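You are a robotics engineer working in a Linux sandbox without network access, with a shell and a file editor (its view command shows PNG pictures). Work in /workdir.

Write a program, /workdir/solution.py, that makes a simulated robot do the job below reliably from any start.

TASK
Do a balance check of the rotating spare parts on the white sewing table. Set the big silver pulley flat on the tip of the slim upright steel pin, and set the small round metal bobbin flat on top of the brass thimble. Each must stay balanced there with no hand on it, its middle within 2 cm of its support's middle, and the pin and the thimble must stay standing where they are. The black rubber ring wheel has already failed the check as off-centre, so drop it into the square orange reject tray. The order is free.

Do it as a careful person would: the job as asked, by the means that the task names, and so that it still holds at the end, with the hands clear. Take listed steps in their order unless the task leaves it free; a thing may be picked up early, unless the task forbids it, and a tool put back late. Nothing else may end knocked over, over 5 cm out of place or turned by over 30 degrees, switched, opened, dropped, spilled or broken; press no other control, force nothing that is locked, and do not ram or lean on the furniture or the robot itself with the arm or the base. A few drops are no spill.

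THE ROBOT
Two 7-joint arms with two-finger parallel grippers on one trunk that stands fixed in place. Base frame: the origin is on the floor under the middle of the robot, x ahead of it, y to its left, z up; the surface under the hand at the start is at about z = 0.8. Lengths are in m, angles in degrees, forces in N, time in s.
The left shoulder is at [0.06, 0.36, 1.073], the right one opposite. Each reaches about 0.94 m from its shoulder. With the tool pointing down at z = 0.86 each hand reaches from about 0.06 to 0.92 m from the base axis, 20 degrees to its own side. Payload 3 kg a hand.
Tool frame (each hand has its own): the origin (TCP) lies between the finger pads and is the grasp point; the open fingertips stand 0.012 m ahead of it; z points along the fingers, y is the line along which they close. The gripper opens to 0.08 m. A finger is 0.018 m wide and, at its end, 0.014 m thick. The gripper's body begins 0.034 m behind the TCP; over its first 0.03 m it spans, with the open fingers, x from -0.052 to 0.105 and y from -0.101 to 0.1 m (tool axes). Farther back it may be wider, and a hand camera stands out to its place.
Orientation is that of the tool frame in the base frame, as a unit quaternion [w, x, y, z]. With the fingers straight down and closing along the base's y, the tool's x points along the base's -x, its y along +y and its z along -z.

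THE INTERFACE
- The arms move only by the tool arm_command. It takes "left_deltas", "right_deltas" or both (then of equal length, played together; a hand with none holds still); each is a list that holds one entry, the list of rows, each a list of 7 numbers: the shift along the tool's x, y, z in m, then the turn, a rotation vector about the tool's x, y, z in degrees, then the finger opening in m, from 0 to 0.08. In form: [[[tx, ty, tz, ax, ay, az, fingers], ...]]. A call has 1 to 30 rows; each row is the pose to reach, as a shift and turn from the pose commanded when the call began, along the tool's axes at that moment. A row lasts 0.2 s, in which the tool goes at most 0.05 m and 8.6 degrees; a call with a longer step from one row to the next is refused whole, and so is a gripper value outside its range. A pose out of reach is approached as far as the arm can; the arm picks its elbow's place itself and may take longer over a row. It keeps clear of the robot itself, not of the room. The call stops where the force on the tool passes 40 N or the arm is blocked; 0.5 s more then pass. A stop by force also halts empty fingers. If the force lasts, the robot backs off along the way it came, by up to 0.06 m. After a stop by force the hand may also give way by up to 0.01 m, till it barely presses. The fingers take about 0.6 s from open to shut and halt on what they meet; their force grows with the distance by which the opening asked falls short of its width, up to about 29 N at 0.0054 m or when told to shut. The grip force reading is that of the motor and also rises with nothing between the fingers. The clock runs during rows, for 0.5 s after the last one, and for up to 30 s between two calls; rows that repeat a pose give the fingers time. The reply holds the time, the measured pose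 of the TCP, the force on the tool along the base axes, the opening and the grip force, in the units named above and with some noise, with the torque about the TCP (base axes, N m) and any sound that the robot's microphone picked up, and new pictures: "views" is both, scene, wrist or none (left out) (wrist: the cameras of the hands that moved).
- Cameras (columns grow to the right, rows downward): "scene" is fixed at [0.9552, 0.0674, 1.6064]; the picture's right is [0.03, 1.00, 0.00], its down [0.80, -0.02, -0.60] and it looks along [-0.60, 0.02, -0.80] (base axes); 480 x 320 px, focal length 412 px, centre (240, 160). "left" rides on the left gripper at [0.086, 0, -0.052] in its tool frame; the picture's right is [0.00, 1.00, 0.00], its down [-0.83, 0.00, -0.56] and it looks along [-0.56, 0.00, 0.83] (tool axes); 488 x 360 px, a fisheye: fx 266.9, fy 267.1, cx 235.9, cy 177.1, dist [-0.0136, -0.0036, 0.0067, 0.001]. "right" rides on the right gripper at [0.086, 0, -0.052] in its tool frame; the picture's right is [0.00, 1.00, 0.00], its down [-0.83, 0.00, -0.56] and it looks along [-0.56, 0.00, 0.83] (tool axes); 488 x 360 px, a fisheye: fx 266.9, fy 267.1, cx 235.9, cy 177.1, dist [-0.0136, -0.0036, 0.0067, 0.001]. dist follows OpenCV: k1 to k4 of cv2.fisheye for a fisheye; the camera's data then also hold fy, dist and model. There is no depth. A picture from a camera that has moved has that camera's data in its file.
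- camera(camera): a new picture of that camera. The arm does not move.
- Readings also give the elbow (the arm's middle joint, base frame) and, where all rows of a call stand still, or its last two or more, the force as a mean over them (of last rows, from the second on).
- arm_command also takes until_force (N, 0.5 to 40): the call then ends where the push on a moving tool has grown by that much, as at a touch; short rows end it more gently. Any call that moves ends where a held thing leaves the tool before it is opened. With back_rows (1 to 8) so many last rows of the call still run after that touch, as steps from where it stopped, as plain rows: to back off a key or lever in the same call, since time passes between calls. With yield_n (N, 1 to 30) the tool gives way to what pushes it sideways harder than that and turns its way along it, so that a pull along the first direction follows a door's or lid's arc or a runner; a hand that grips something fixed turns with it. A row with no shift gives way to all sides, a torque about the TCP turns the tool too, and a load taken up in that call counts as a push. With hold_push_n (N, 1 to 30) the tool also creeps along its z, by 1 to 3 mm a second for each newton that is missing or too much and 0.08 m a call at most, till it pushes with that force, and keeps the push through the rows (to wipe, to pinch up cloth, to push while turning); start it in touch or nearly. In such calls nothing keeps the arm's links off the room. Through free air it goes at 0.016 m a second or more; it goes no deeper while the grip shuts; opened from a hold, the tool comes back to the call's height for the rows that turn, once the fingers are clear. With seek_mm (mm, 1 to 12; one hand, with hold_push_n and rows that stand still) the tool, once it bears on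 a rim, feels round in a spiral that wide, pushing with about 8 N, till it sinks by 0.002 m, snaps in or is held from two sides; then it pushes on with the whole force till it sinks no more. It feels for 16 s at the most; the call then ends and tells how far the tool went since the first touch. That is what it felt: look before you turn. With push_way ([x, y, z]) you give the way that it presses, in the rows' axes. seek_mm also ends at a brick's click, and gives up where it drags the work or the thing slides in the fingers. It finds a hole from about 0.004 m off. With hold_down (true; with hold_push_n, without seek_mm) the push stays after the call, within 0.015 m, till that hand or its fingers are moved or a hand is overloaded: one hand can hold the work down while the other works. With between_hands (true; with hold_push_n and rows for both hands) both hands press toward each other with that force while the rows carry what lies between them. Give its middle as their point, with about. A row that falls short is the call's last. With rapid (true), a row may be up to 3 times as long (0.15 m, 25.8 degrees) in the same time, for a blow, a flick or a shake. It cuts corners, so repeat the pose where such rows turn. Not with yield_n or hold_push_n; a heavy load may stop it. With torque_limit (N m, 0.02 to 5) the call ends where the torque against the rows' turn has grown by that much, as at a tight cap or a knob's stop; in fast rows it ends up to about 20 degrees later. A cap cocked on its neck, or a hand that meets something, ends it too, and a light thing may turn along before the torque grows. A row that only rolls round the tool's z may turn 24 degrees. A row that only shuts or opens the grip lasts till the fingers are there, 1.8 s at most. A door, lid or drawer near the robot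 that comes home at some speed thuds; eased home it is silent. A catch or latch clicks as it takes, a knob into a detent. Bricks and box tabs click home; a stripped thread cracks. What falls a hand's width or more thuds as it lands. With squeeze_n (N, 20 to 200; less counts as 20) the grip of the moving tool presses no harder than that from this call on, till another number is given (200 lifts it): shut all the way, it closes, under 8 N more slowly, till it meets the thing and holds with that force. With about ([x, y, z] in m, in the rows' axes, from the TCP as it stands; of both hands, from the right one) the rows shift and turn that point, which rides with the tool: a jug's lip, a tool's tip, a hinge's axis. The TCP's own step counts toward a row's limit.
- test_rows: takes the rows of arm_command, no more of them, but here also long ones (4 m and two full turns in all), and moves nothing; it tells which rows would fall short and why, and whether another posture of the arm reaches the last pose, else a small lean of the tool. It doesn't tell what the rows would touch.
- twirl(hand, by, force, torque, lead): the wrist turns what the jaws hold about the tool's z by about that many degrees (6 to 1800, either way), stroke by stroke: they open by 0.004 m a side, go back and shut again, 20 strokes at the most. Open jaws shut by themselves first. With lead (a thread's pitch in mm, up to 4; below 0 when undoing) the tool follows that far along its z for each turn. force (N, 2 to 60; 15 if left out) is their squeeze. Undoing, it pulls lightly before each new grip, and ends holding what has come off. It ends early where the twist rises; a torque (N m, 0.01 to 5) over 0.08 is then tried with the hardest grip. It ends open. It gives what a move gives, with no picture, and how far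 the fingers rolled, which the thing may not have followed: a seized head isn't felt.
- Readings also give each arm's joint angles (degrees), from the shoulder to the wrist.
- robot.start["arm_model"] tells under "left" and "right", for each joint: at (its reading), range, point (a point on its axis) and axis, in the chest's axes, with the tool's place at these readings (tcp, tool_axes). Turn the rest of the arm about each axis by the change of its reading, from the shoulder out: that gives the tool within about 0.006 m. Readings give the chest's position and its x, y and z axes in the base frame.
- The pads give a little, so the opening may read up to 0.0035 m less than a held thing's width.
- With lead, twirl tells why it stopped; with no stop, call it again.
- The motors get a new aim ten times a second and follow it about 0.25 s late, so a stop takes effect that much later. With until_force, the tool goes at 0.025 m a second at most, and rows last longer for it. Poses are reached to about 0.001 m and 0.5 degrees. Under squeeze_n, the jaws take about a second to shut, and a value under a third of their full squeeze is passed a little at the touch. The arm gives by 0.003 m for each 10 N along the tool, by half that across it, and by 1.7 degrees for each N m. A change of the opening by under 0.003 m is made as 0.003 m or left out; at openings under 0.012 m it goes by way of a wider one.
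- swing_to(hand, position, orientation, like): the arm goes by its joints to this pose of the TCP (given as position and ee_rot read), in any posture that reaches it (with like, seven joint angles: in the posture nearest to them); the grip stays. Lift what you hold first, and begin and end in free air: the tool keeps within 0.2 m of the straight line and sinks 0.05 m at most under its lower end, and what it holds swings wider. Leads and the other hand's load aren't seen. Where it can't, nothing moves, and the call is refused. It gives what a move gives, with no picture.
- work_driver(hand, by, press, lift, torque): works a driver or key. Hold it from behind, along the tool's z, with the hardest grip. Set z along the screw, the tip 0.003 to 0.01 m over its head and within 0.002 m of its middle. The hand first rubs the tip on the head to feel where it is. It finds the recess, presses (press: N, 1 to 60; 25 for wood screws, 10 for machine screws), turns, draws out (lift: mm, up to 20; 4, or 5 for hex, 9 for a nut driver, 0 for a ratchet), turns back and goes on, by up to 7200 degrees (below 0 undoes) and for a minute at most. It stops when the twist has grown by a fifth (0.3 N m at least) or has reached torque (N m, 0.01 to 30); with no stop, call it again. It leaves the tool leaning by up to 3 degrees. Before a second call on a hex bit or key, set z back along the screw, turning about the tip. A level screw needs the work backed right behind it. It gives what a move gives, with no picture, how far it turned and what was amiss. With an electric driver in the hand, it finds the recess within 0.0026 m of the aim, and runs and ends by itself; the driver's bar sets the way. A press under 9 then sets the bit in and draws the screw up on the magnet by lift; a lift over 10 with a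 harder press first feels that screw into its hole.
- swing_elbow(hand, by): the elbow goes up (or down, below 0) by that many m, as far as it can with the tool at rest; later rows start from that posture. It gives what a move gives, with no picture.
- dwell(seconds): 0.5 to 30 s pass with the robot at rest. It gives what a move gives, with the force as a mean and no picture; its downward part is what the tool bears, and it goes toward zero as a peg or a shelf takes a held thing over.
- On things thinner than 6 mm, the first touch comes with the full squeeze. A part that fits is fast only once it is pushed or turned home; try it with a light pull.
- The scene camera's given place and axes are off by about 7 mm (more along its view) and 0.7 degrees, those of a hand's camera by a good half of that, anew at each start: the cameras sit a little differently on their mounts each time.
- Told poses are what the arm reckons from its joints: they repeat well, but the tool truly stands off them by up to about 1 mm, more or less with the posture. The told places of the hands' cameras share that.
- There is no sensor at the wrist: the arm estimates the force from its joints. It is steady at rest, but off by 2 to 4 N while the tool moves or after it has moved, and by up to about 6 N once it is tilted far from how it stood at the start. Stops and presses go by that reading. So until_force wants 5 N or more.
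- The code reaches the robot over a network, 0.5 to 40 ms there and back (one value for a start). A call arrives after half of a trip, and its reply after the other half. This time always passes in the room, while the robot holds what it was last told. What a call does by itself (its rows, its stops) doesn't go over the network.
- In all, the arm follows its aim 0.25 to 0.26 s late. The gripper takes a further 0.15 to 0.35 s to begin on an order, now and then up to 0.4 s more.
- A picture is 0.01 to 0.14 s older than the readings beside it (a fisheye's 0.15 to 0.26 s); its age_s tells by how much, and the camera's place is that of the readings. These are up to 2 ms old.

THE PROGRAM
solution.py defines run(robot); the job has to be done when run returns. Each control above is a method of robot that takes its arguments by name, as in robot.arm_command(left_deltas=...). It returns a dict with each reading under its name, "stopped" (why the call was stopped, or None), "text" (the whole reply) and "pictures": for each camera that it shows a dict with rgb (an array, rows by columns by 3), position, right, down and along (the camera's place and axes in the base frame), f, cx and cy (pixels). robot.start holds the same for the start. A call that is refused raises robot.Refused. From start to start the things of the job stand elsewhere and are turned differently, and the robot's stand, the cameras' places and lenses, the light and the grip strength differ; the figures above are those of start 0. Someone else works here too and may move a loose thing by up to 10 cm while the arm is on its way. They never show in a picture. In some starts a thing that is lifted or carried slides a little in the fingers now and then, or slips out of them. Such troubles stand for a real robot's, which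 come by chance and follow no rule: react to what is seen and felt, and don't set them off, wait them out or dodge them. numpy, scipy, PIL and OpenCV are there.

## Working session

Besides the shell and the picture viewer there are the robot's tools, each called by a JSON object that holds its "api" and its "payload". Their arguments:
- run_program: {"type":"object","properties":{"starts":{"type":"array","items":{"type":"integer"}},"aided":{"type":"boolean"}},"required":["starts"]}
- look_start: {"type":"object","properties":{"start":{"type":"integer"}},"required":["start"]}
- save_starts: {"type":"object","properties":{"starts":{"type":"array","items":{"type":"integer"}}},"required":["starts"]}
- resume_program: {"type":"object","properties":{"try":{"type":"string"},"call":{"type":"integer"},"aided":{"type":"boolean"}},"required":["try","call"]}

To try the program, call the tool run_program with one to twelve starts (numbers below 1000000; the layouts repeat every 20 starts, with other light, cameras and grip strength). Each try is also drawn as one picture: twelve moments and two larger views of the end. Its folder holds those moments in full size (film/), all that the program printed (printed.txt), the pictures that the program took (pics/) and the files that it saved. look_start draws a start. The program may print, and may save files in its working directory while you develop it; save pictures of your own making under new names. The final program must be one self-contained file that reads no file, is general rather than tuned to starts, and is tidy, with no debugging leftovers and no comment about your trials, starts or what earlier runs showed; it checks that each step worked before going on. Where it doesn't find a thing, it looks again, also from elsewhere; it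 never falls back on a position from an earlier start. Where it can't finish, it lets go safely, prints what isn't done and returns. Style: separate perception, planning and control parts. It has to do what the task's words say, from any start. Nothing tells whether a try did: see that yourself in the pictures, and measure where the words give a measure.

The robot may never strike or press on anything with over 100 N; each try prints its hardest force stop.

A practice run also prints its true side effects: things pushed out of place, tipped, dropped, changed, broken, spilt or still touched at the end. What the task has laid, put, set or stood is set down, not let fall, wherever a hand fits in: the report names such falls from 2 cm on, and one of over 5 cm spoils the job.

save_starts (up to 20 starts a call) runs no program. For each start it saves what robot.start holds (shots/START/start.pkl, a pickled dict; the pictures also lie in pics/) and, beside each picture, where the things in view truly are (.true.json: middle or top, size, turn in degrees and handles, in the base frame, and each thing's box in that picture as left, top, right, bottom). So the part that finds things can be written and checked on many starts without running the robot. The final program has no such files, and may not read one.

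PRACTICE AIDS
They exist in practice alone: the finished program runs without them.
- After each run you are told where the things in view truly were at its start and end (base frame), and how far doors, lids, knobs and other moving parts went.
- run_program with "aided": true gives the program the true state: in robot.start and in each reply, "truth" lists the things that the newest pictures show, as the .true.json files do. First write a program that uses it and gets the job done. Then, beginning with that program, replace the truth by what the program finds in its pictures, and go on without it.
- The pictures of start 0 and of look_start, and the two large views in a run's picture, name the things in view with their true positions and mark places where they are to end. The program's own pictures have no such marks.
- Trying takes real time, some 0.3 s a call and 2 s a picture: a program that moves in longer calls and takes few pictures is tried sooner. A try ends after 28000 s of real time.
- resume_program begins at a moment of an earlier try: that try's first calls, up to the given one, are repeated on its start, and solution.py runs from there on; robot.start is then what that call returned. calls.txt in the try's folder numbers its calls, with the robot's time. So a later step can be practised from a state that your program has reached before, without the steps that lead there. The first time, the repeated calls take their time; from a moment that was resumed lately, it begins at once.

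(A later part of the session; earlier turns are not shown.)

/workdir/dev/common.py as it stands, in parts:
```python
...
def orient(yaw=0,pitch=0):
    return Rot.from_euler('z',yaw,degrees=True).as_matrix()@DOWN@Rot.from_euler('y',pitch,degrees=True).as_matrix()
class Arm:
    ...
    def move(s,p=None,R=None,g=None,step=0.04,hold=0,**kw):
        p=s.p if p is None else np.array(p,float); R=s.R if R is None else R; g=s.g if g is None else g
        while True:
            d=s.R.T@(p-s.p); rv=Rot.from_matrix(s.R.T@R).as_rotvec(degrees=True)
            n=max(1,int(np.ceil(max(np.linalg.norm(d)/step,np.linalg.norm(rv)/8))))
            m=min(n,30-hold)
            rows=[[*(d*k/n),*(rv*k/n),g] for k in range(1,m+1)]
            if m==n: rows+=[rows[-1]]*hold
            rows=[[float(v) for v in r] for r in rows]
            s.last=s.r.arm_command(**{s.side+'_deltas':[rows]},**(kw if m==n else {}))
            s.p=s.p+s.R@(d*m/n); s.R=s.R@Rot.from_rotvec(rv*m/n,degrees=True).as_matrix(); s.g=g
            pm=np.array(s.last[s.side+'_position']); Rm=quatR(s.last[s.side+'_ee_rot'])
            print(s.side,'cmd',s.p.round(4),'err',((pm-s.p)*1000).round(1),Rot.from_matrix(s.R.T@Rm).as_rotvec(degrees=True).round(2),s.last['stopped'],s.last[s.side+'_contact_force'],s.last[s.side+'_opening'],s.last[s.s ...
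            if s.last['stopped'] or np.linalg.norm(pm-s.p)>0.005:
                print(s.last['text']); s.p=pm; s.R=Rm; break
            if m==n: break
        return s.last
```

```bash
cd /workdir; ls runs/002_start0 runs/002_start0/pics | head -40; grep cmd runs/002_start0/printed.txt; python3 -c "
import cv2,numpy as np,pickle
V=pickle.load(open('runs/002_start0/views.pkl','rb'))
ims=[r['pictures']['left']['rgb'][:,:,::-1] for n,r in V]
cv2.imwrite('dev/a.png',np.vstack([np.hstack(ims[i:i+4]) for i in range(0,12,4)]))
cv2.imwrite('dev/b.png',np.vstack([np.hstack(ims[i:i+4]) for i in range(12,24,4)]))
print(V[3][1]['truth'])
"
```

```text
runs/002_start0:
calls.txt
film
film.png
pics
printed.txt
solution.py
views.pkl

runs/002_start0/pics:
000_left.json
000_left.png
000_right.json
000_right.png
000_scene.json
000_scene.png
003_left.json
003_left.png
005_left.json
005_left.png
006_left.json
006_left.png
007_left.json
007_left.png
010_left.json
010_left.png
011_left.json
011_left.png
013_left.json
013_left.png
014_left.json
014_left.png
017_left.json
017_left.png
018_left.json
018_left.png
019_left.json
019_left.png
021_left.json
021_left.png
right cmd [ 0.45 -0.45  1.15] err [-0.7 -0.2  0.5] [-0.23 -0.11  0.  ] None [-0.3, 0.3, 0.9] 0.0799 0.1 2.3
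left cmd [0.466 0.282 0.92 ] err [0.2 0.1 0. ] [ 0.   -0.11  0.  ] None [0.3, 0.4, 1.3] 0.0799 0.0 3.9
left cmd [0.466 0.282 0.844] err [-0.3  0.3 -0.5] [0. 0. 0.] None [-0.7, -0.2, 0.1] 0.0799 0.1 5.2
left cmd [0.436 0.282 0.839] err [-0.   0.5 -0.1] [0. 0. 0.] None [-0.4, 0.7, 0.5] 0.0799 0.1 6.3
left cmd [0.466 0.282 0.844] err [ 0.2  0.3 -0.2] [-0.09  0.07 -0.11] None [-0.6, -1.1, -0.1] 0.0799 0.1 9.1
left cmd [0.5082 0.282  0.8628] err [ 0.1  0.2 -0.5] [-0.11 -0.17 -0.03] None [-1.0, 0.1, -0.7] 0.0799 0.1 12.0
left cmd [0.63  0.119 0.92 ] err [0.5 0.8 0.3] [-0.11 -0.11  0.  ] None [-0.4, 0.8, -0.4] 0.0799 0.0 14.5
left cmd [0.63  0.119 0.854] err [ 0.3  0.1 -0.6] [-0.11 -0.    0.  ] None [0.1, 0.4, -1.1] 0.0799 0.1 16.6
left cmd [0.6   0.119 0.849] err [ 0.3  0.4 -0.1] [-0.11 -0.11  0.  ] None [-0.4, 0.1, -0.7] 0.0799 0.1 17.7
left cmd [0.63  0.119 0.854] err [ 0.5  0.4 -0.4] [ 0.03 -0.16  0.05] None [-0.1, -0.4, -0.9] 0.0799 0.1 20.5
left cmd [0.6722 0.119  0.8728] err [ 0.5  0.4 -0.5] [-0.14  0.08  0.08] None [0.5, 0.3, -0.5] 0.0799 0.0 23.4
left cmd [0.489 0.08  0.92 ] err [-0.3  0.8  0.2] [-0.11 -0.46  0.11] None [1.4, 0.4, -1.3] 0.0799 0.0 25.0
left cmd [0.489 0.08  0.841] err [0.4 0.4 0.2] [-0.23  0.    0.23] None [-0.8, 0.4, -0.1] 0.0799 0.0 26.4
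left cmd [0.459 0.08  0.836] err [ 0.4  0.7 -0.1] [-0.23  0.    0.23] None [1.6, 0.8, -0.2] 0.0799 0.1 27.5
left cmd [0.489 0.08  0.841] err [ 0.5  0.3 -0.4] [ 0.09 -0.07  0.05] None [-0.4, -1.0, 0.1] 0.0799 0.1 30.2
left cmd [0.5312 0.08   0.8598] err [ 0.3  0.5 -0.3] [-0.07  0.19  0.22] None [0.0, -0.7, 0.6] 0.0799 0.0 33.2
left cmd [ 0.515 -0.059  0.92 ] err [ 0.5  0.4 -0.3] [ 0.   -0.11  0.  ] None [0.9, 1.5, -1.0] 0.0799 0.0 34.7
left cmd [ 0.515 -0.059  0.829] err [ 0.3  0.5 -0.6] [ 0.11 -0.11  0.11] None [-1.2, -0.4, -0.1] 0.0799 0.0 36.2
left cmd [ 0.485 -0.059  0.824] err [ 0.5  0.8 -0.2] [ 0.11 -0.11 -0.  ] None [0.3, -0.2, -0.5] 0.0799 0.1 37.4
left cmd [ 0.515 -0.059  0.829] err [ 0.4  0.5 -0. ] [0.1  0.35 0.05] None [-0.7, 0.5, -0.7] 0.0799 0.1 40.1
left cmd [ 0.5572 -0.059   0.8478] err [0.5 0.8 0.3] [-0.14 -0.03  0.08] None [-1.2, -0.3, -1.5] 0.0799 0.0 43.1
left cmd [0.405 0.154 0.92 ] err [0.  0.7 0.1] [ 0.11 -0.11  0.11] None [-0.6, -0.6, -1.0] 0.0799 0.1 45.0
left cmd [0.405 0.154 0.827] err [0.  0.  0.3] [-0.23  0.23  0.11] None [-0.8, 1.1, 0.4] 0.0799 0.1 46.5
left cmd [0.375 0.154 0.822] err [0.6 0.3 0.2] [-0.23  0.23  0.11] None [0.2, -0.6, 0.2] 0.0799 0.0 47.7
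left cmd [0.405 0.154 0.827] err [0.7 0.5 0.1] [ 0.25 -0.04  0.05] None [-0.7, -0.4, -0.5] 0.0799 0.2 50.4
left cmd [0.4472 0.154  0.8458] err [-0.1  0.7 -0.3] [ 0.11 -0.03  0.03] None [-0.2, 0.2, -1.0] 0.0799 0.0 53.4
left cmd [ 0.637 -0.111  0.92 ] err [ 0.5 -0.2 -0.3] [-0.34 -0.   -0.34] None [-0.2, 0.6, -1.2] 0.0799 0.1 55.7
left cmd [ 0.637 -0.111  0.855] err [ 0.5 -0.1 -0.4] [-0.11 -0.11 -0.34] None [-0.5, 0.3, -1.6] 0.0799 0.1 57.0
left cmd [ 0.607 -0.111  0.85 ] err [0.5 0.6 0.1] [-0.11 -0.11 -0.23] None [-0.1, -0.1, 1.1] 0.0799 0.1 58.2
left cmd [ 0.637 -0.111  0.855] err [ 0.7  0.5 -0.5] [-0.    0.    0.05] None [-0.8, -0.3, -0.4] 0.0799 0.0 60.9
left cmd [ 0.6792 -0.111   0.8738] err [-26.3   0.9 -11.8] [-12.46 -18.05  41.16] None [-0.1, 0.5, -0.7] 0.0799 0.0 62.5
[{'name': 'new small pulley', 'centre': [0.424, 0.312, 0.812], 'size': [0.06, 0.06, 0.024], 'yaw': -157.0, 'tilt': 0, 'foot_top_z': [0.8, 0.824]}, {'name': 'press die', 'centre': [0.63, 0.119, 0.817], 'size': [0.014, 0.014, 0.034], 'yaw': -2.0, 'tilt': 0, 'foot_top_z': [0.8, 0.834]}, {'name': 'full bobbin', 'centre': [0.515, -0.059, 0.804], 'size': [0.021, 0.021, 0.009], 'yaw': 86.0, 'tilt': 0, 'foot_top_z': [0.8, 0.809]}, {'name': 'new thimble', 'centre': [0.489, 0.08, 0.81], 'size': [0.018, 0.018, 0.021], 'yaw': -72.0, 'tilt': 0, 'foot_top_z': [0.8, 0.821]}, {'name': 'new winder tyre', 'centre': [0.405, 0.154, 0.803], 'size': [0.035, 0.035, 0.008], 'yaw': -27.0, 'tilt': 0, 'foot_top_z': [0.799, 0.807]}, {'name': 'counting cup', 'centre': [0.637, -0.111, 0.817], 'size': [0.08, 0.08, 0.035], 'yaw': -94.0, 'tilt': 0, 'foot_top_z': [0.8, 0.835]}, {'name': 'spoon', 'centre': [0.82, 0.176, 0.804], 'size': [0.172, 0.04, 0.009], 'yaw': -90.0, 'tilt': 0, 'foot_top_z': [0.8, 0.809]}, {'name': 'corner lockstitch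 machine table drawer', 'centre': [0.56, -0.119, 0.71], 'handles': [[0.56, -0.231, 0.722]], 'moves': 'slides', 'axis': [0.0, -1.0, 0.0], 'now': 0.0, 'shut_open': [0.0, 0.172]}]
```

View /workdir/dev/a.png

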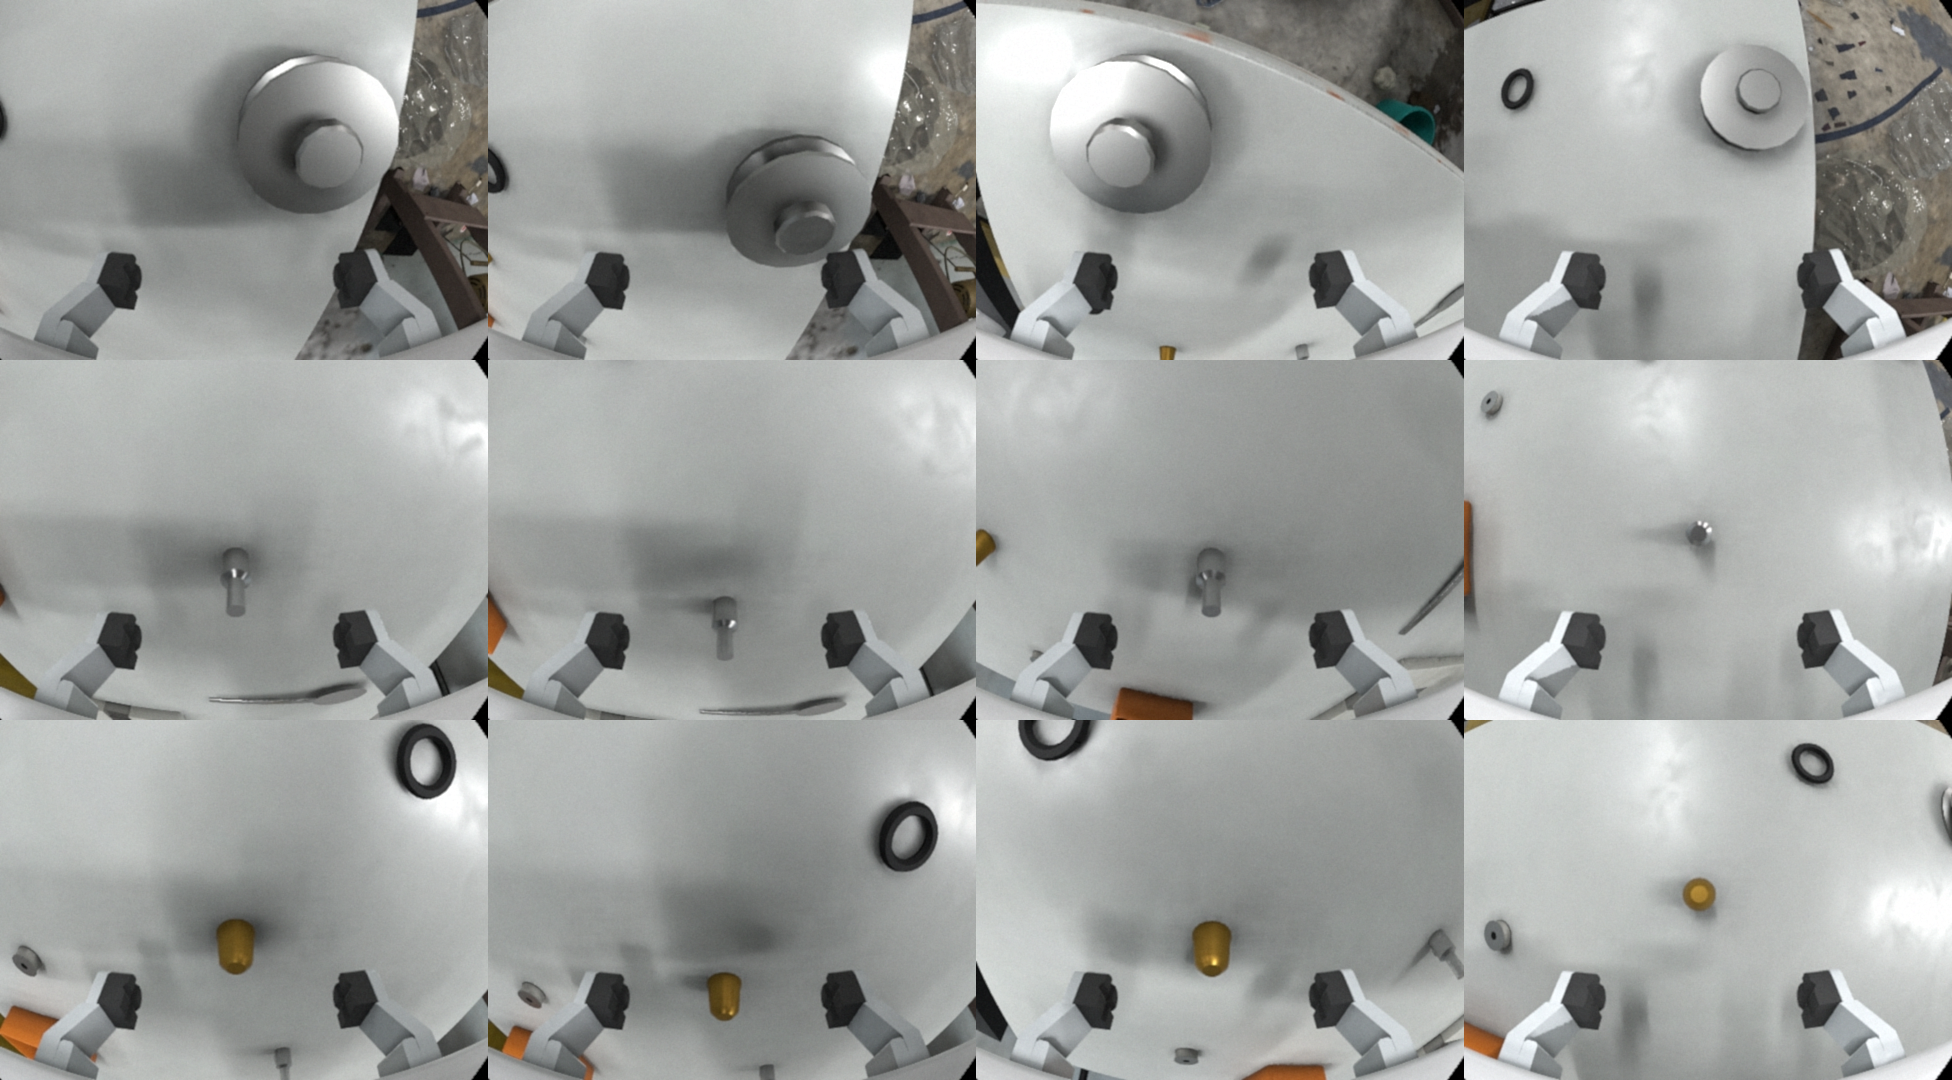

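View /workdir/dev/b.png

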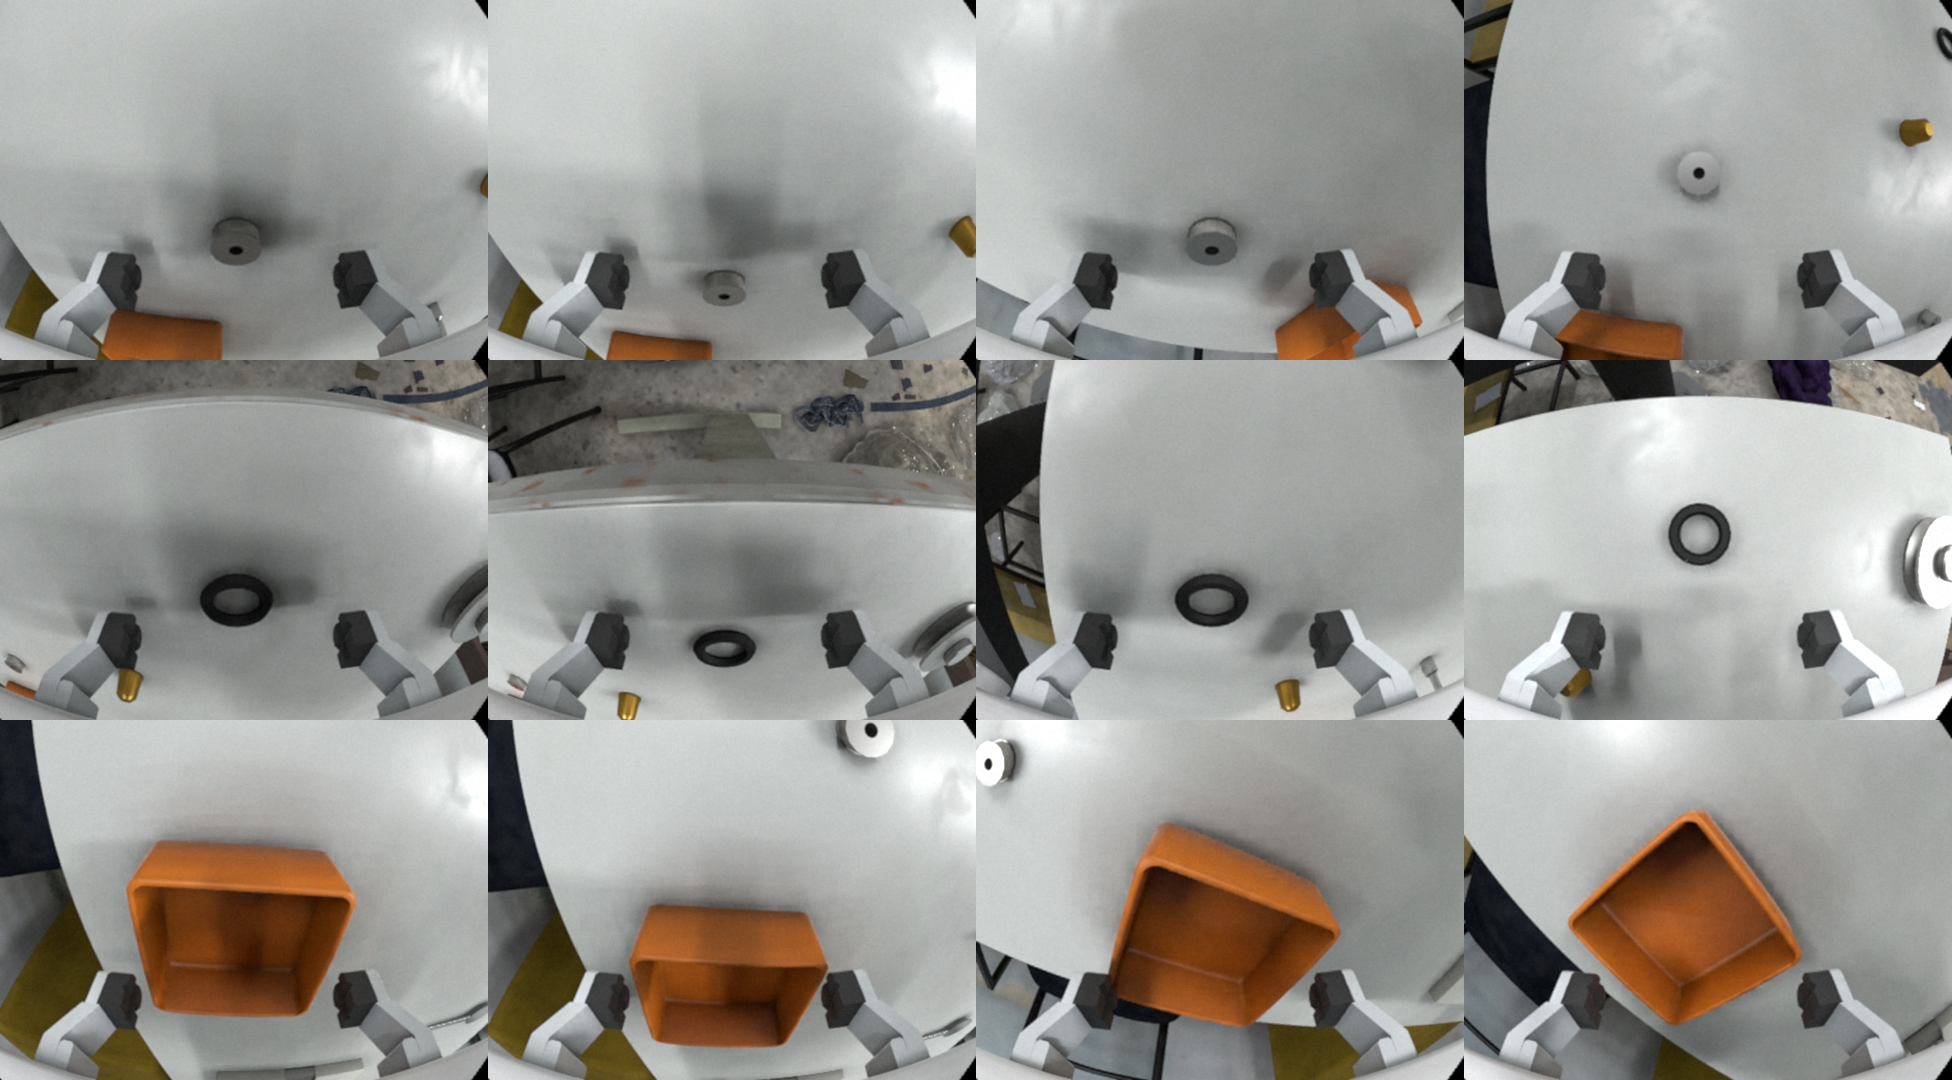

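```bash
cd /workdir; cat dev/common.py > solution.py; cat >> solution.py <<'EOF'
def run(robot):
    T={t['name']:t for t in robot.start['truth']}
    a=Arm(robot,'left'); b=Arm(robot,'right')
    out=[]
    def upd(r,n):
        for t in r.get('truth',[]): T[t['name']]=t
        out.append((n,r)); print('   ',n,T[n]['centre'],T[n]['tilt'])
    b.move([0.45,-0.45,1.15])
    for n in ['new small pulley','press die','new thimble','full bobbin','new winder tyre']:
        c=np.array(T[n]['centre']); upd(a.move([c[0],c[1],0.9],orient(0),views='wrist'),n)
        c=np.array(T[n]['centre']); top=T[n]['foot_top_z'][1]
        for yaw,pitch,back,h in [(0,0,0.04,0.016),(60,0,0.06,0.016),(-60,0,0.02,0.016),(-30,-20,0.0,0.02)]:
            R=orient(yaw,pitch)
            p=np.array([c[0],c[1],top+h])-orient(yaw)[:,0]*back
            upd(a.move(p,R,hold=2,views='wrist'),n)
        a.move(a.p+[0,0,0.06],orient(0))
    # table touch
    a.move([0.55,0.2,0.9],orient(0))
    for g in (0.08,0.02):
        a.move([0.55,0.2,0.817],g=g,hold=4)
        r=a.move([0.55,0.2,0.805],step=0.0004,until_force=6)
        print(robot.dwell(seconds=1)['text'])
        a.move([0.55,0.2,0.83])
    a.move([0.55,0.1,0.95],orient(90),g=0.08)
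    b.move([0.55,-0.2,0.95],orient(90,-50),views='wrist')
    out.append(('hand',b.last))
    a.move(g=0.03,hold=4); out.append(('hand',robot.camera(camera='right')))
    pickle.dump(out,open('views.pkl','wb'))
EOF
```

```text
(no output)
```

{"api": "run_program", "payload": {"starts": [0], "aided": true}}

```text
start 0: the program ran to its end; ended at 95 s after 44 calls; force stops 0; side effects: none; picture: runs/003_start0/film.png
truly, at the start (base frame, m): new small pulley middle [0.466, 0.282, 0.812], turned -153.0 degrees; press die middle [0.63, 0.119, 0.817], turned -2.0 degrees; full bobbin middle [0.515, -0.059, 0.804], turned 86.0 degrees; new thimble middle [0.489, 0.08, 0.81], turned -72.0 degrees; new winder tyre middle [0.405, 0.154, 0.803], turned -27.0 degrees; counting cup middle [0.637, -0.111, 0.817], turned -94.0 degrees; corner lockstitch machine table drawer middle [0.56, -0.119, 0.71], slid to 0.0 (shut 0.0, open 0.172); spoon middle [0.82, 0.176, 0.804], turned -90.0 degrees
truly, at the end (base frame, m): new small pulley middle [0.466, 0.282, 0.812], turned -153.0 degrees; press die middle [0.63, 0.119, 0.817], turned -2.0 degrees; full bobbin middle [0.515, -0.059, 0.804], turned 86.0 degrees; new thimble middle [0.489, 0.08, 0.81], turned -72.0 degrees; new winder tyre middle [0.405, 0.154, 0.803], turned -27.0 degrees; counting cup middle [0.637, -0.111, 0.817], turned -94.0 degrees; corner lockstitch machine table drawer middle [0.56, -0.119, 0.71], slid to 0.0 (shut 0.0, open 0.172); spoon middle [0.82, 0.176, 0.804], turned -90.0 degrees; corner lockstitch machine slide plate middle [0.93, -0.035, 0.817], slid to 0.0 (shut 0.0, open 0.045); corner lockstitch machine foot lifter middle [0.979, 0.025, 0.913],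 turned to 70.0 degrees (shut 0.0, open 70.0)
truly, parts that move: corner lockstitch machine table drawer slides from 0 (shut) to 172 (open) mm: 0 at the start, 0 to 0 on the way, 0 at the end; corner lockstitch machine slide plate slides from 0 (shut) to 45 (open) mm: 0 at the start, 0 to 0 on the way, 0 at the end; corner lockstitch machine foot lifter turns from 0 (shut) to 70 (open) degrees: 70 at the start, 70 to 70 on the way, 70 at the end; corner lockstitch machine presser foot slides from 0 (shut) to 12 (open) mm: 12 at the start, 12 to 12 on the way, 12 at the end; corner lockstitch machine tension knob turns from 0 (shut) to 180 (open) degrees: 90 at the start, 90 to 90 on the way, 90 at the end; corner lockstitch machine needle bar slides from 0 (shut) to 24 (open) mm: 0 at the start, 0 to 0 on the way, 0 at the end
eft cmd [0.55  0.2   0.817] err [ 0.1 -0.5 -0.3] [0.   0.11 0.  ] None [0.2, 1.2, -0.1] 0.0198 0.0 80.5
left cmd [0.55  0.2   0.805] err [ 0.  -0.4  7.2] [0.   0.11 0.  ] stopped in row 20 (left hand): the force on the tool changed by as much as was asked; the commanded pose now lies on the row's line, as far along as the tool got [0.0, -0.2, -0.2] 0.0198 0.0 85.0
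clock: 85.0
left_position: [0.55, 0.1996, 0.8122]
left_ee_rot: [0.0, 0.0, 1.0, 0.0]
left_contact_force: [0.0, -0.2, -0.2]
left_wrist_torque: [-0.04, 0.05, 0.15]
left_opening: 0.0198
left_grip_force: 0.0
left_joint angles: [38.8, 23.4, -18.7, 133.3, 17.1, 25.5, 5.9]
left_elbow: [0.23, 0.2571, 1.3319]
right_position: [0.4497, -0.4495, 1.1496]
right_ee_rot: [0.0, 0.0, 1.0, 0.0]
right_contact_force: [0.5, 0.7, 0.9]
right_wrist_torque: [-0.03, 0.02, 0.12]
right_opening: 0.0799
right_grip_force: 0.1
right_joint angles: [2.6, -29.6, -13.1, 135.6, -6.7, 73.4, -6.9]
right_elbow: [-0.025, -0.3832, 1.3881]
left joints allow a turn about the tool's z of: [270.0, -140.0]
chest position: [-0.0, 0.0002, 1.073]
chest axes: [[1.0, 0.0, 0.0], [0.0, 1.0, 0.0], [0.0, 0.0, 1.0]]
stopped in row 20 (left hand): the force on the tool changed by as much as was asked; the commanded pose now lies on the row's line, as far along as the tool got
clock: 86.6
left_position: [0.5501, 0.1995, 0.8121]
left_ee_rot: [0.0, 0.0, 1.0, 0.0]
left_contact_force: [0.0, -0.4, 0.0]
left_mean force: [-0.16, -0.32, 0.04]
left_wrist_torque: [-0.03, 0.03, 0.15]
left_opening: 0.0198
left_grip_force: 0.0
left_joint angles: [38.8, 23.4, -18.7, 133.3, 17.1, 25.5, 6.0]
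left_elbow: [0.23, 0.2571, 1.3319]
right_position: [0.4497, -0.4495, 1.1496]
right_ee_rot: [0.0, 0.0, 1.0, 0.0]
right_contact_force: [0.7, 0.7, 0.9]
right_mean force: [0.54, 0.66, 0.86]
right_wrist_torque: [0.01, 0.01, 0.12]
right_opening: 0.0799
right_grip_force: 0.1
right_joint angles: [2.6, -29.6, -13.1, 135.6, -6.7, 73.4, -6.9]
right_elbow: [-0.025, -0.3832, 1.3881]
chest position: [-0.0, 0.0002, 1.073]
chest axes: [[1.0, 0.0, 0.0], [0.0, 1.0, 0.0], [0.0, 0.0, 1.0]]
left cmd [0.55 0.2  0.83] err [-0.8  0.2 -0.4] [-0.11  0.    0.11] None [-0.7, -0.3, 0.4] 0.0198 0.1 87.3
left cmd [0.55 0.1  0.95] err [ 0.1 -0.1  0.4] [ 0.08 -0.24 -0.16] None [0.3, 0.9, -0.6] 0.0799 0.0 90.3
right cmd [ 0.55 -0.2   0.95] err [0.1 0.5 0.2] [ 0.01 -0.01 -0.36] None [-1.2, 0.6, 0.0] 0.0799 0.0 93.5
left cmd [0.55 0.1  0.95] err [-0.1  0.   0.1] [ 0.08 -0.24 -0.  ] None [0.4, 0.3, -0.5] 0.0302 0.1 95.4
```

View /workdir/dev/m_right0.png

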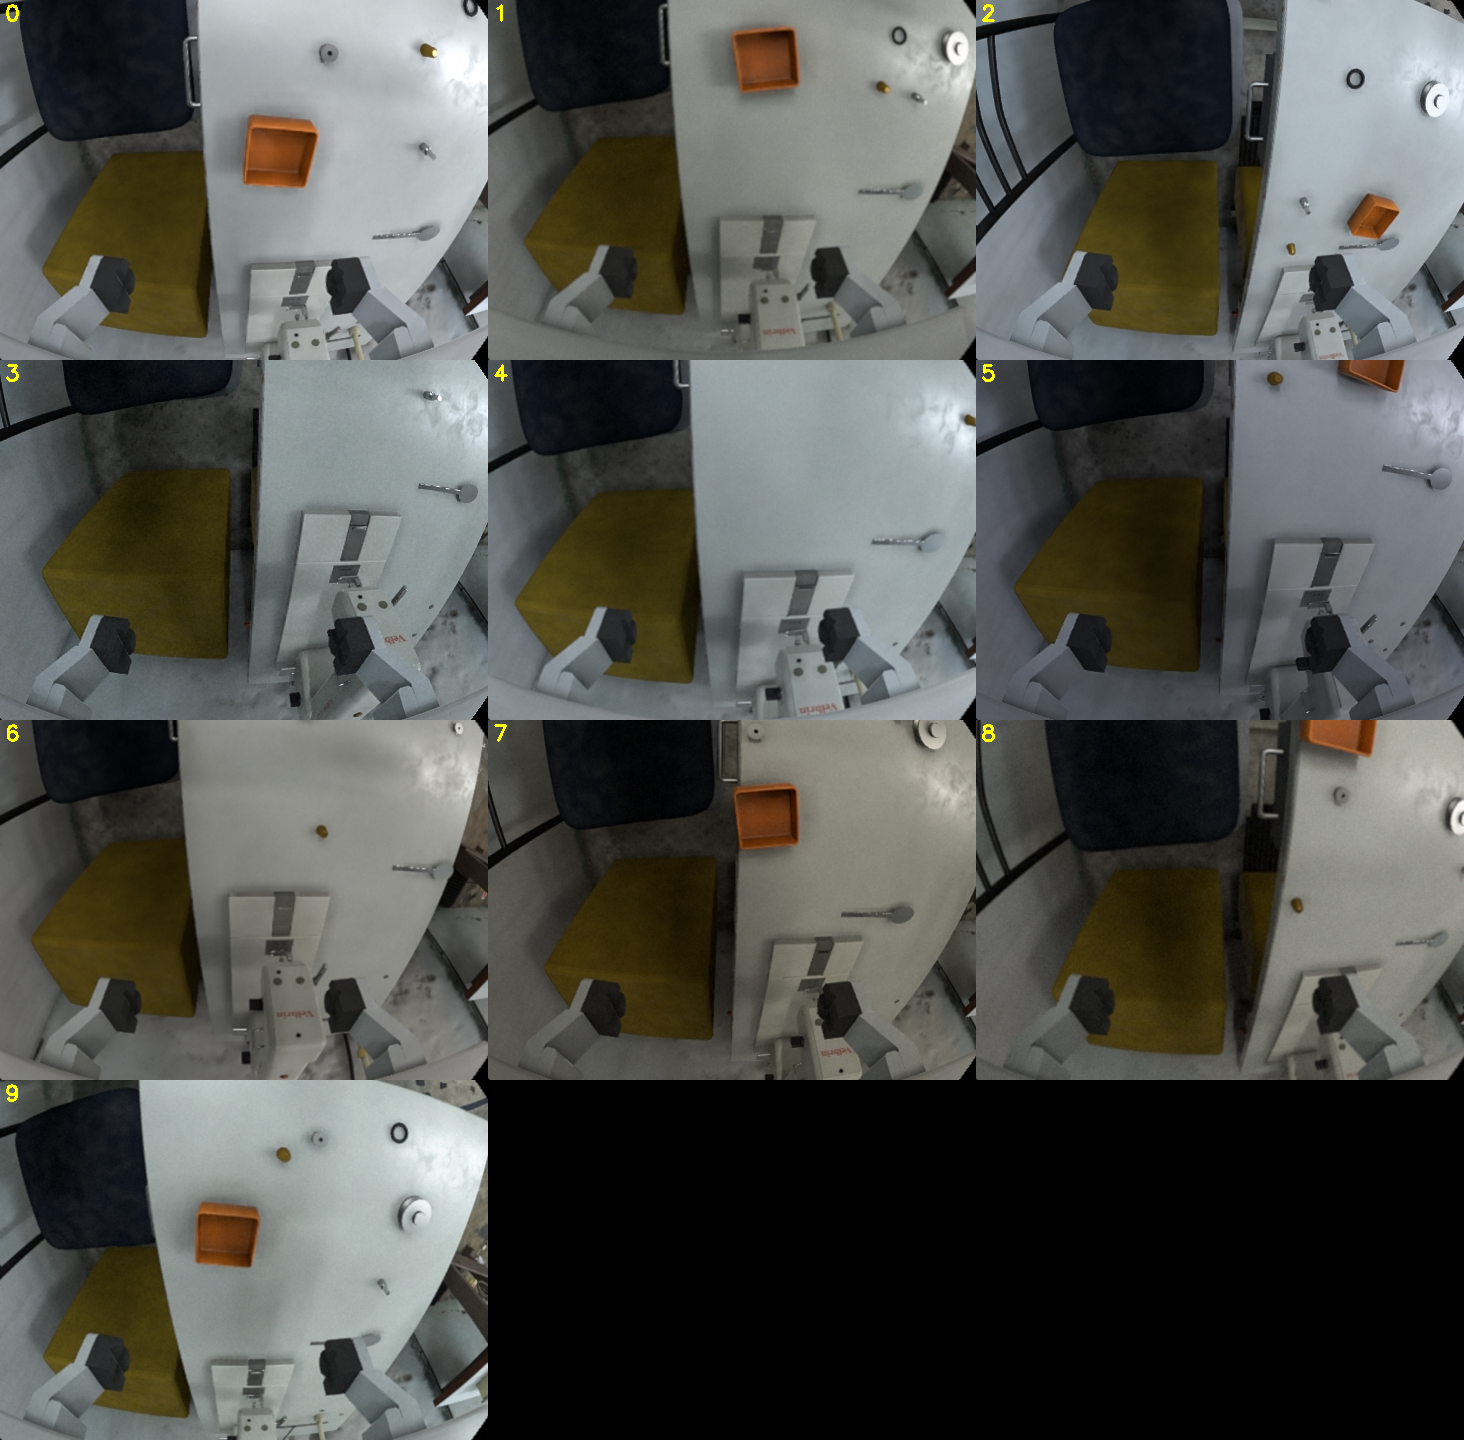

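```bash
cd /workdir; grep -E "0.805" runs/003_start0/printed.txt | cut -c1-100; cat > dev/zoom.py <<'EOF'
import cv2,numpy as np,pickle
V=pickle.load(open('runs/003_start0/views.pkl','rb'))
def proj(p,P):
    d=P-p['position']; x=d@p['right'];y=d@p['down'];z=d@p['along']
    r=np.hypot(x,y); th=np.arctan2(r,z); k=p['dist']; t=th*(1+k[0]*th**2+k[1]*th**4+k[2]*th**6+k[3]*th**8)
    return np.stack([p['cx']+p['f']*t*x/r,p['cy']+p['fy']*t*y/r],-1)
rows={}
for n,r in V:
    if n=='hand': continue
    t=[t for t in r['truth'] if t['name']==n][0]
    p=r['pictures']['left']; u=proj(p,np.array(t['centre']))
    w=110 if 'pulley' in n else 48
    im=cv2.getRectSubPix(p['rgb'][:,:,::-1].copy(),(2*w,2*w),(float(round(u[0]))+.5,float(round(u[1]))+.5))
    rows.setdefault(n,[]).append(cv2.resize(im,(384,384),interpolation=cv2.INTER_CUBIC))
cv2.imwrite('dev/a.png',np.vstack([np.hstack(v[1:]) for v in list(rows.values())[:4]]))
cv2.imwrite('dev/b.png',np.hstack([r['pictures']['right']['rgb'][:,:,::-1] for n,r in V if n=='hand']))
EOF
python3 dev/zoom.py
```

```text
left cmd [0.55  0.2   0.805] err [0.2 0.7 7.1] [ 0.   -0.11  0.  ] stopped in row 19 (left hand): th
left cmd [0.55  0.2   0.805] err [ 0.  -0.4  7.2] [0.   0.11 0.  ] stopped in row 20 (left hand): th
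```

View /workdir/dev/a.png

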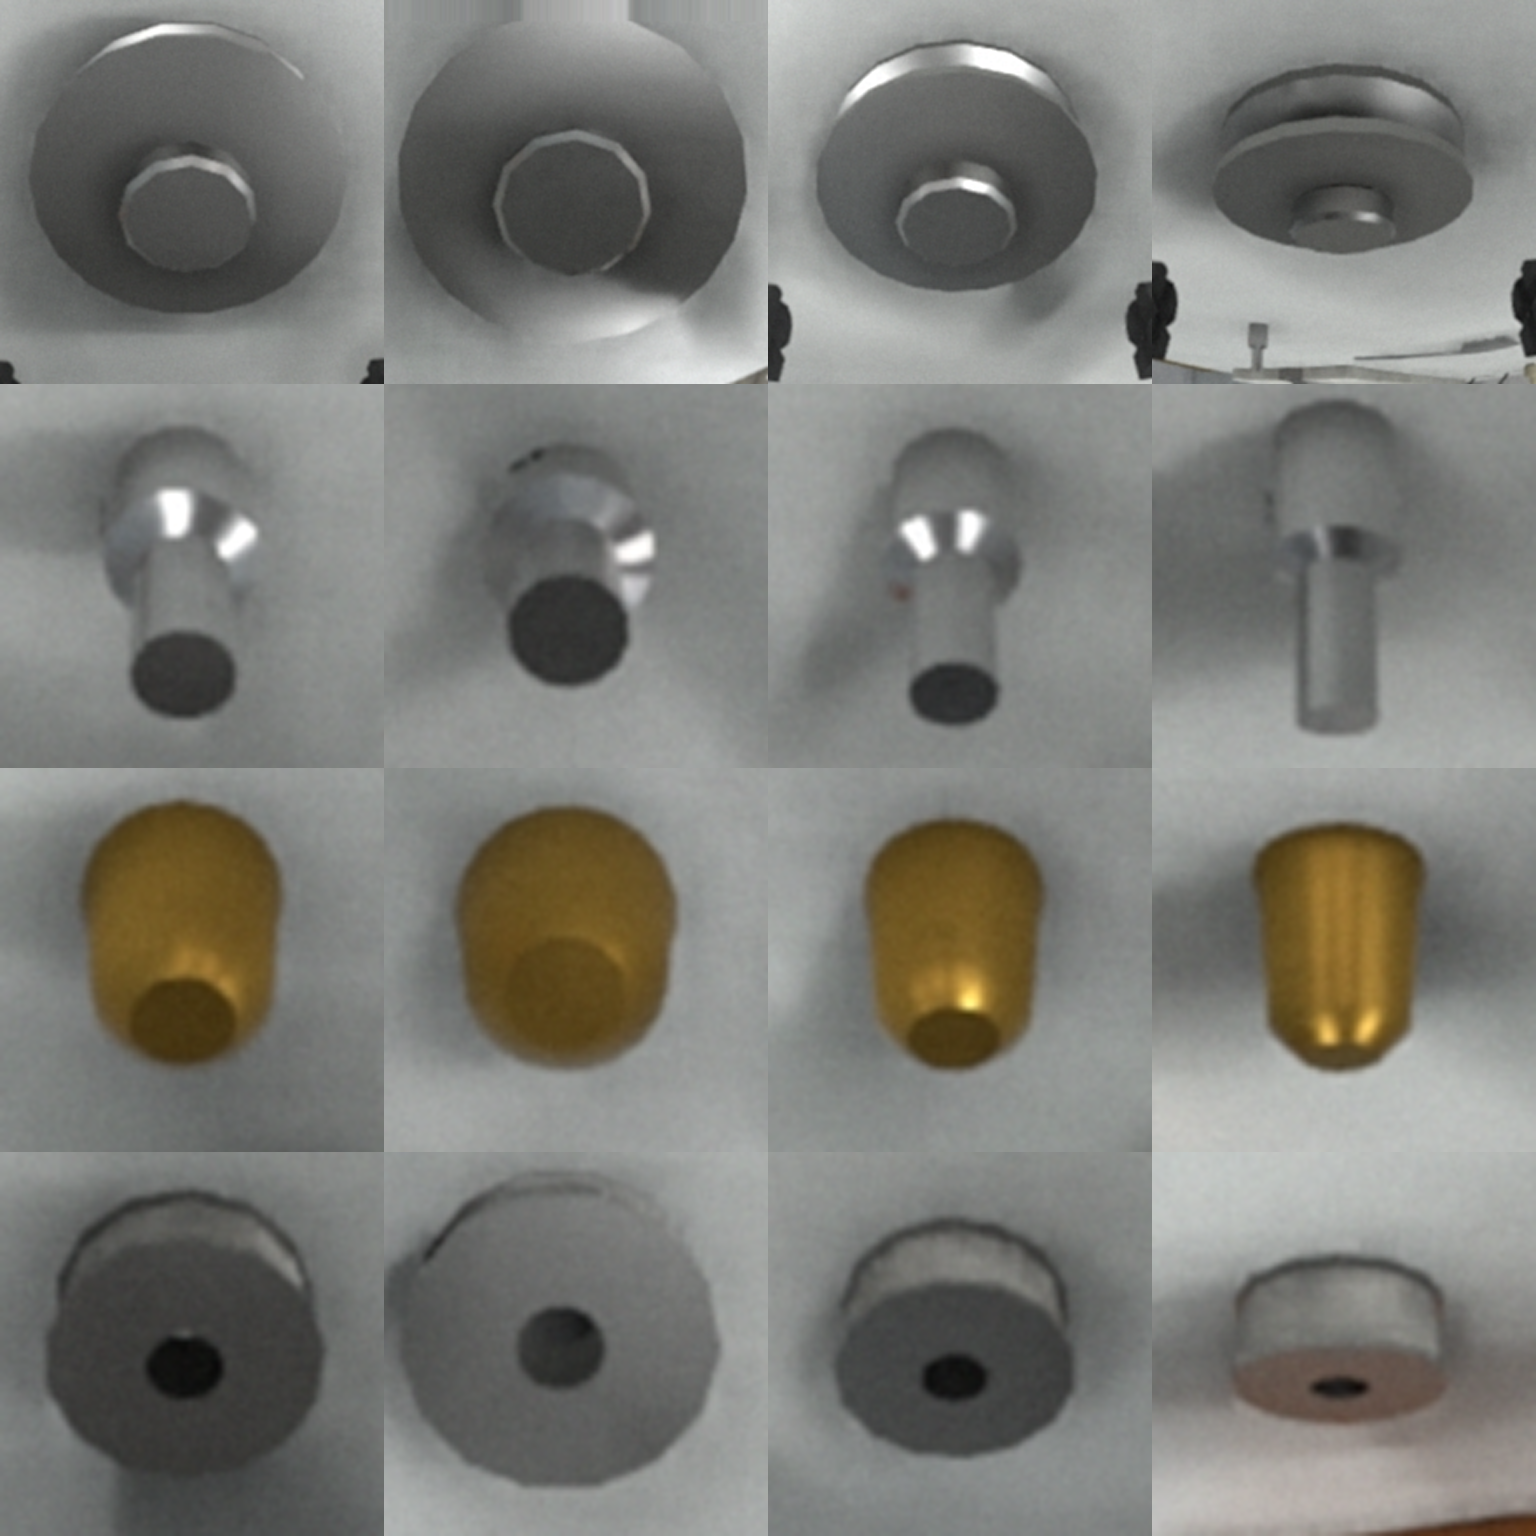

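View /workdir/dev/b.png

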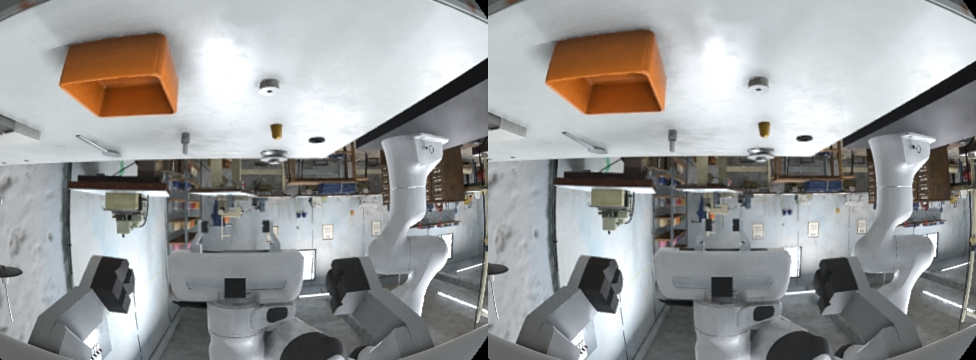

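```bash
cd /workdir; sed -i "s/print(s.last\['text'\]); s.p=pm/print(s.last['text'].split('chest axes')[-1][60:], [l for l in s.last['text'].splitlines() if 'reach' in l]); s.p=pm/" dev/common.py; cat > dev/aided.py <<'EOF'
SH={'left':np.array([0.06,0.36]),'right':np.array([0.06,-0.36])}
def run(robot):
    T={t['name']:t for t in robot.start['truth']}
    A={s:Arm(robot,s) for s in SH}
    out=[('start',None,robot.start)]
    def upd(r,tag,n=None):
        for t in r.get('truth',[]): T[t['name']]=t
        out.append((tag,n,r))
        if n: print('   ',tag,n,T[n]['centre'],T[n]['tilt'],'rel',((np.array(T[n]['centre'])-r[a.side+'_position'])*1000).round(1))
    C=lambda n: np.array(T[n]['centre'][:2])
    def az(side,xy): d=xy-SH[side]; return np.degrees(np.arctan2(d[1],d[0]))
    try:
        for cx,pitch,yaw in [(0.58,0,0),(0.44,20,25),(0.31,20,-10)]:
            for s,y,sg in (('right',-0.11,1),('left',0.23,-1)):
                R=orient(yaw*sg,pitch); a=A[s]
                upd(a.move(np.array([cx,y,1.05])-R@np.array([0.086,0,-0.052]),R,views='wrist'),'survey')
        park=lambda s: A[s].move([0.36,0.43 if s=='left' else -0.43,1.1],orient(0))
        park('left'); park('right')
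        upd(robot.camera(camera='scene'),'scene')
        for n,sup,w,top in [('new winder tyre','counting cup',0.035,0.035),('full bobbin','new thimble',0.021,0.021),('new small pulley','press die',0.06,0.034)]:
            s=min(SH,key=lambda s:max(np.linalg.norm(C(n)-SH[s]),np.linalg.norm(C(sup)-SH[s]))); a=A[s]
            g=min(0.08,w+0.02)
            if 'cup' not in sup:
                a.move([*C(sup),0.9],orient(az(s,C(sup))))
                for dy,back in ((-50,0.03),(50,0.03),(0,0.01)):
                    R=orient(az(s,C(sup))+dy)
                    upd(a.move(np.array([*C(sup),0.862])-R[:,0]*back,R,views='wrist'),'sup',sup)
            for z,back,dy in ((0.92,0.0,0),(0.862,0.03,40),(0.862,0.02,0)):
                R=orient(az(s,C(n))+dy)
                upd(a.move(np.array([*C(n),z])-R[:,0]*back,R,views='wrist'),'part',n)
            others=[C(k) for k in T if k!=n and 'corner' not in k]
            def clear(y):
                d=orient(y)[:2,1]*(g/2+0.012)
                return min(0.05,min(np.linalg.norm(C(n)+e*d-o) for o in others for e in(1,-1)))-abs(y-az(s,C(n)))*1e-4
            yaw=max(az(s,C(n))+np.arange(-90,91,10),key=clear); R=orient(yaw)
            a.move([*C(n),0.86],R,g=g)
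            upd(a.move([*C(n),0.8132],step=0.012,views='wrist'),'down',n)
            upd(a.move(g=0.028 if 'tyre' in n else 0.0,hold=5,views='wrist'),'shut',n)
            upd(a.move(a.p+[0,0,0.043],step=0.012,views='wrist'),'lifted',n)
            R=orient(az(s,C(sup)))
            if 'cup' in sup:
                R=orient(az(s,C(sup)),-20 if np.linalg.norm(C(sup)-SH[s])>0.76 else 0)
                upd(a.move([*C(sup),0.86],R,step=0.025,views='wrist'),'over',n)
                a.move([*C(sup),0.84],step=0.01); a.move(g=0.042,hold=4)
            else:
                upd(a.move(np.array([*C(sup),a.p[2]])-R[:,0]*(w/2+0.015),R,step=0.025,views='wrist'),'beside',n)
                upd(a.move([*C(sup),a.p[2]],R,step=0.02,views='wrist'),'over',n)
                e=C(sup)-C(n)
                if np.linalg.norm(e)<0.02:
                    upd(a.move([*(a.p[:2]+e),0.8132+top+0.004],step=0.005,views='wrist'),'near',n)
                    upd(a.move(a.p-[0,0,0.011],step=0.0005,until_force=5,views='wrist'),'touch',n)
                upd(a.move(g=g,hold=5,views='wrist'),'open',n)
            upd(a.move([*a.p[:2],0.9],step=0.015,views='wrist'),'after',n)
            a.move(g=0.08); park(s)
    finally:
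        pickle.dump(out,open('views.pkl','wb'))
EOF
cat dev/common.py dev/aided.py > solution.py
```

```text
(no output)
```

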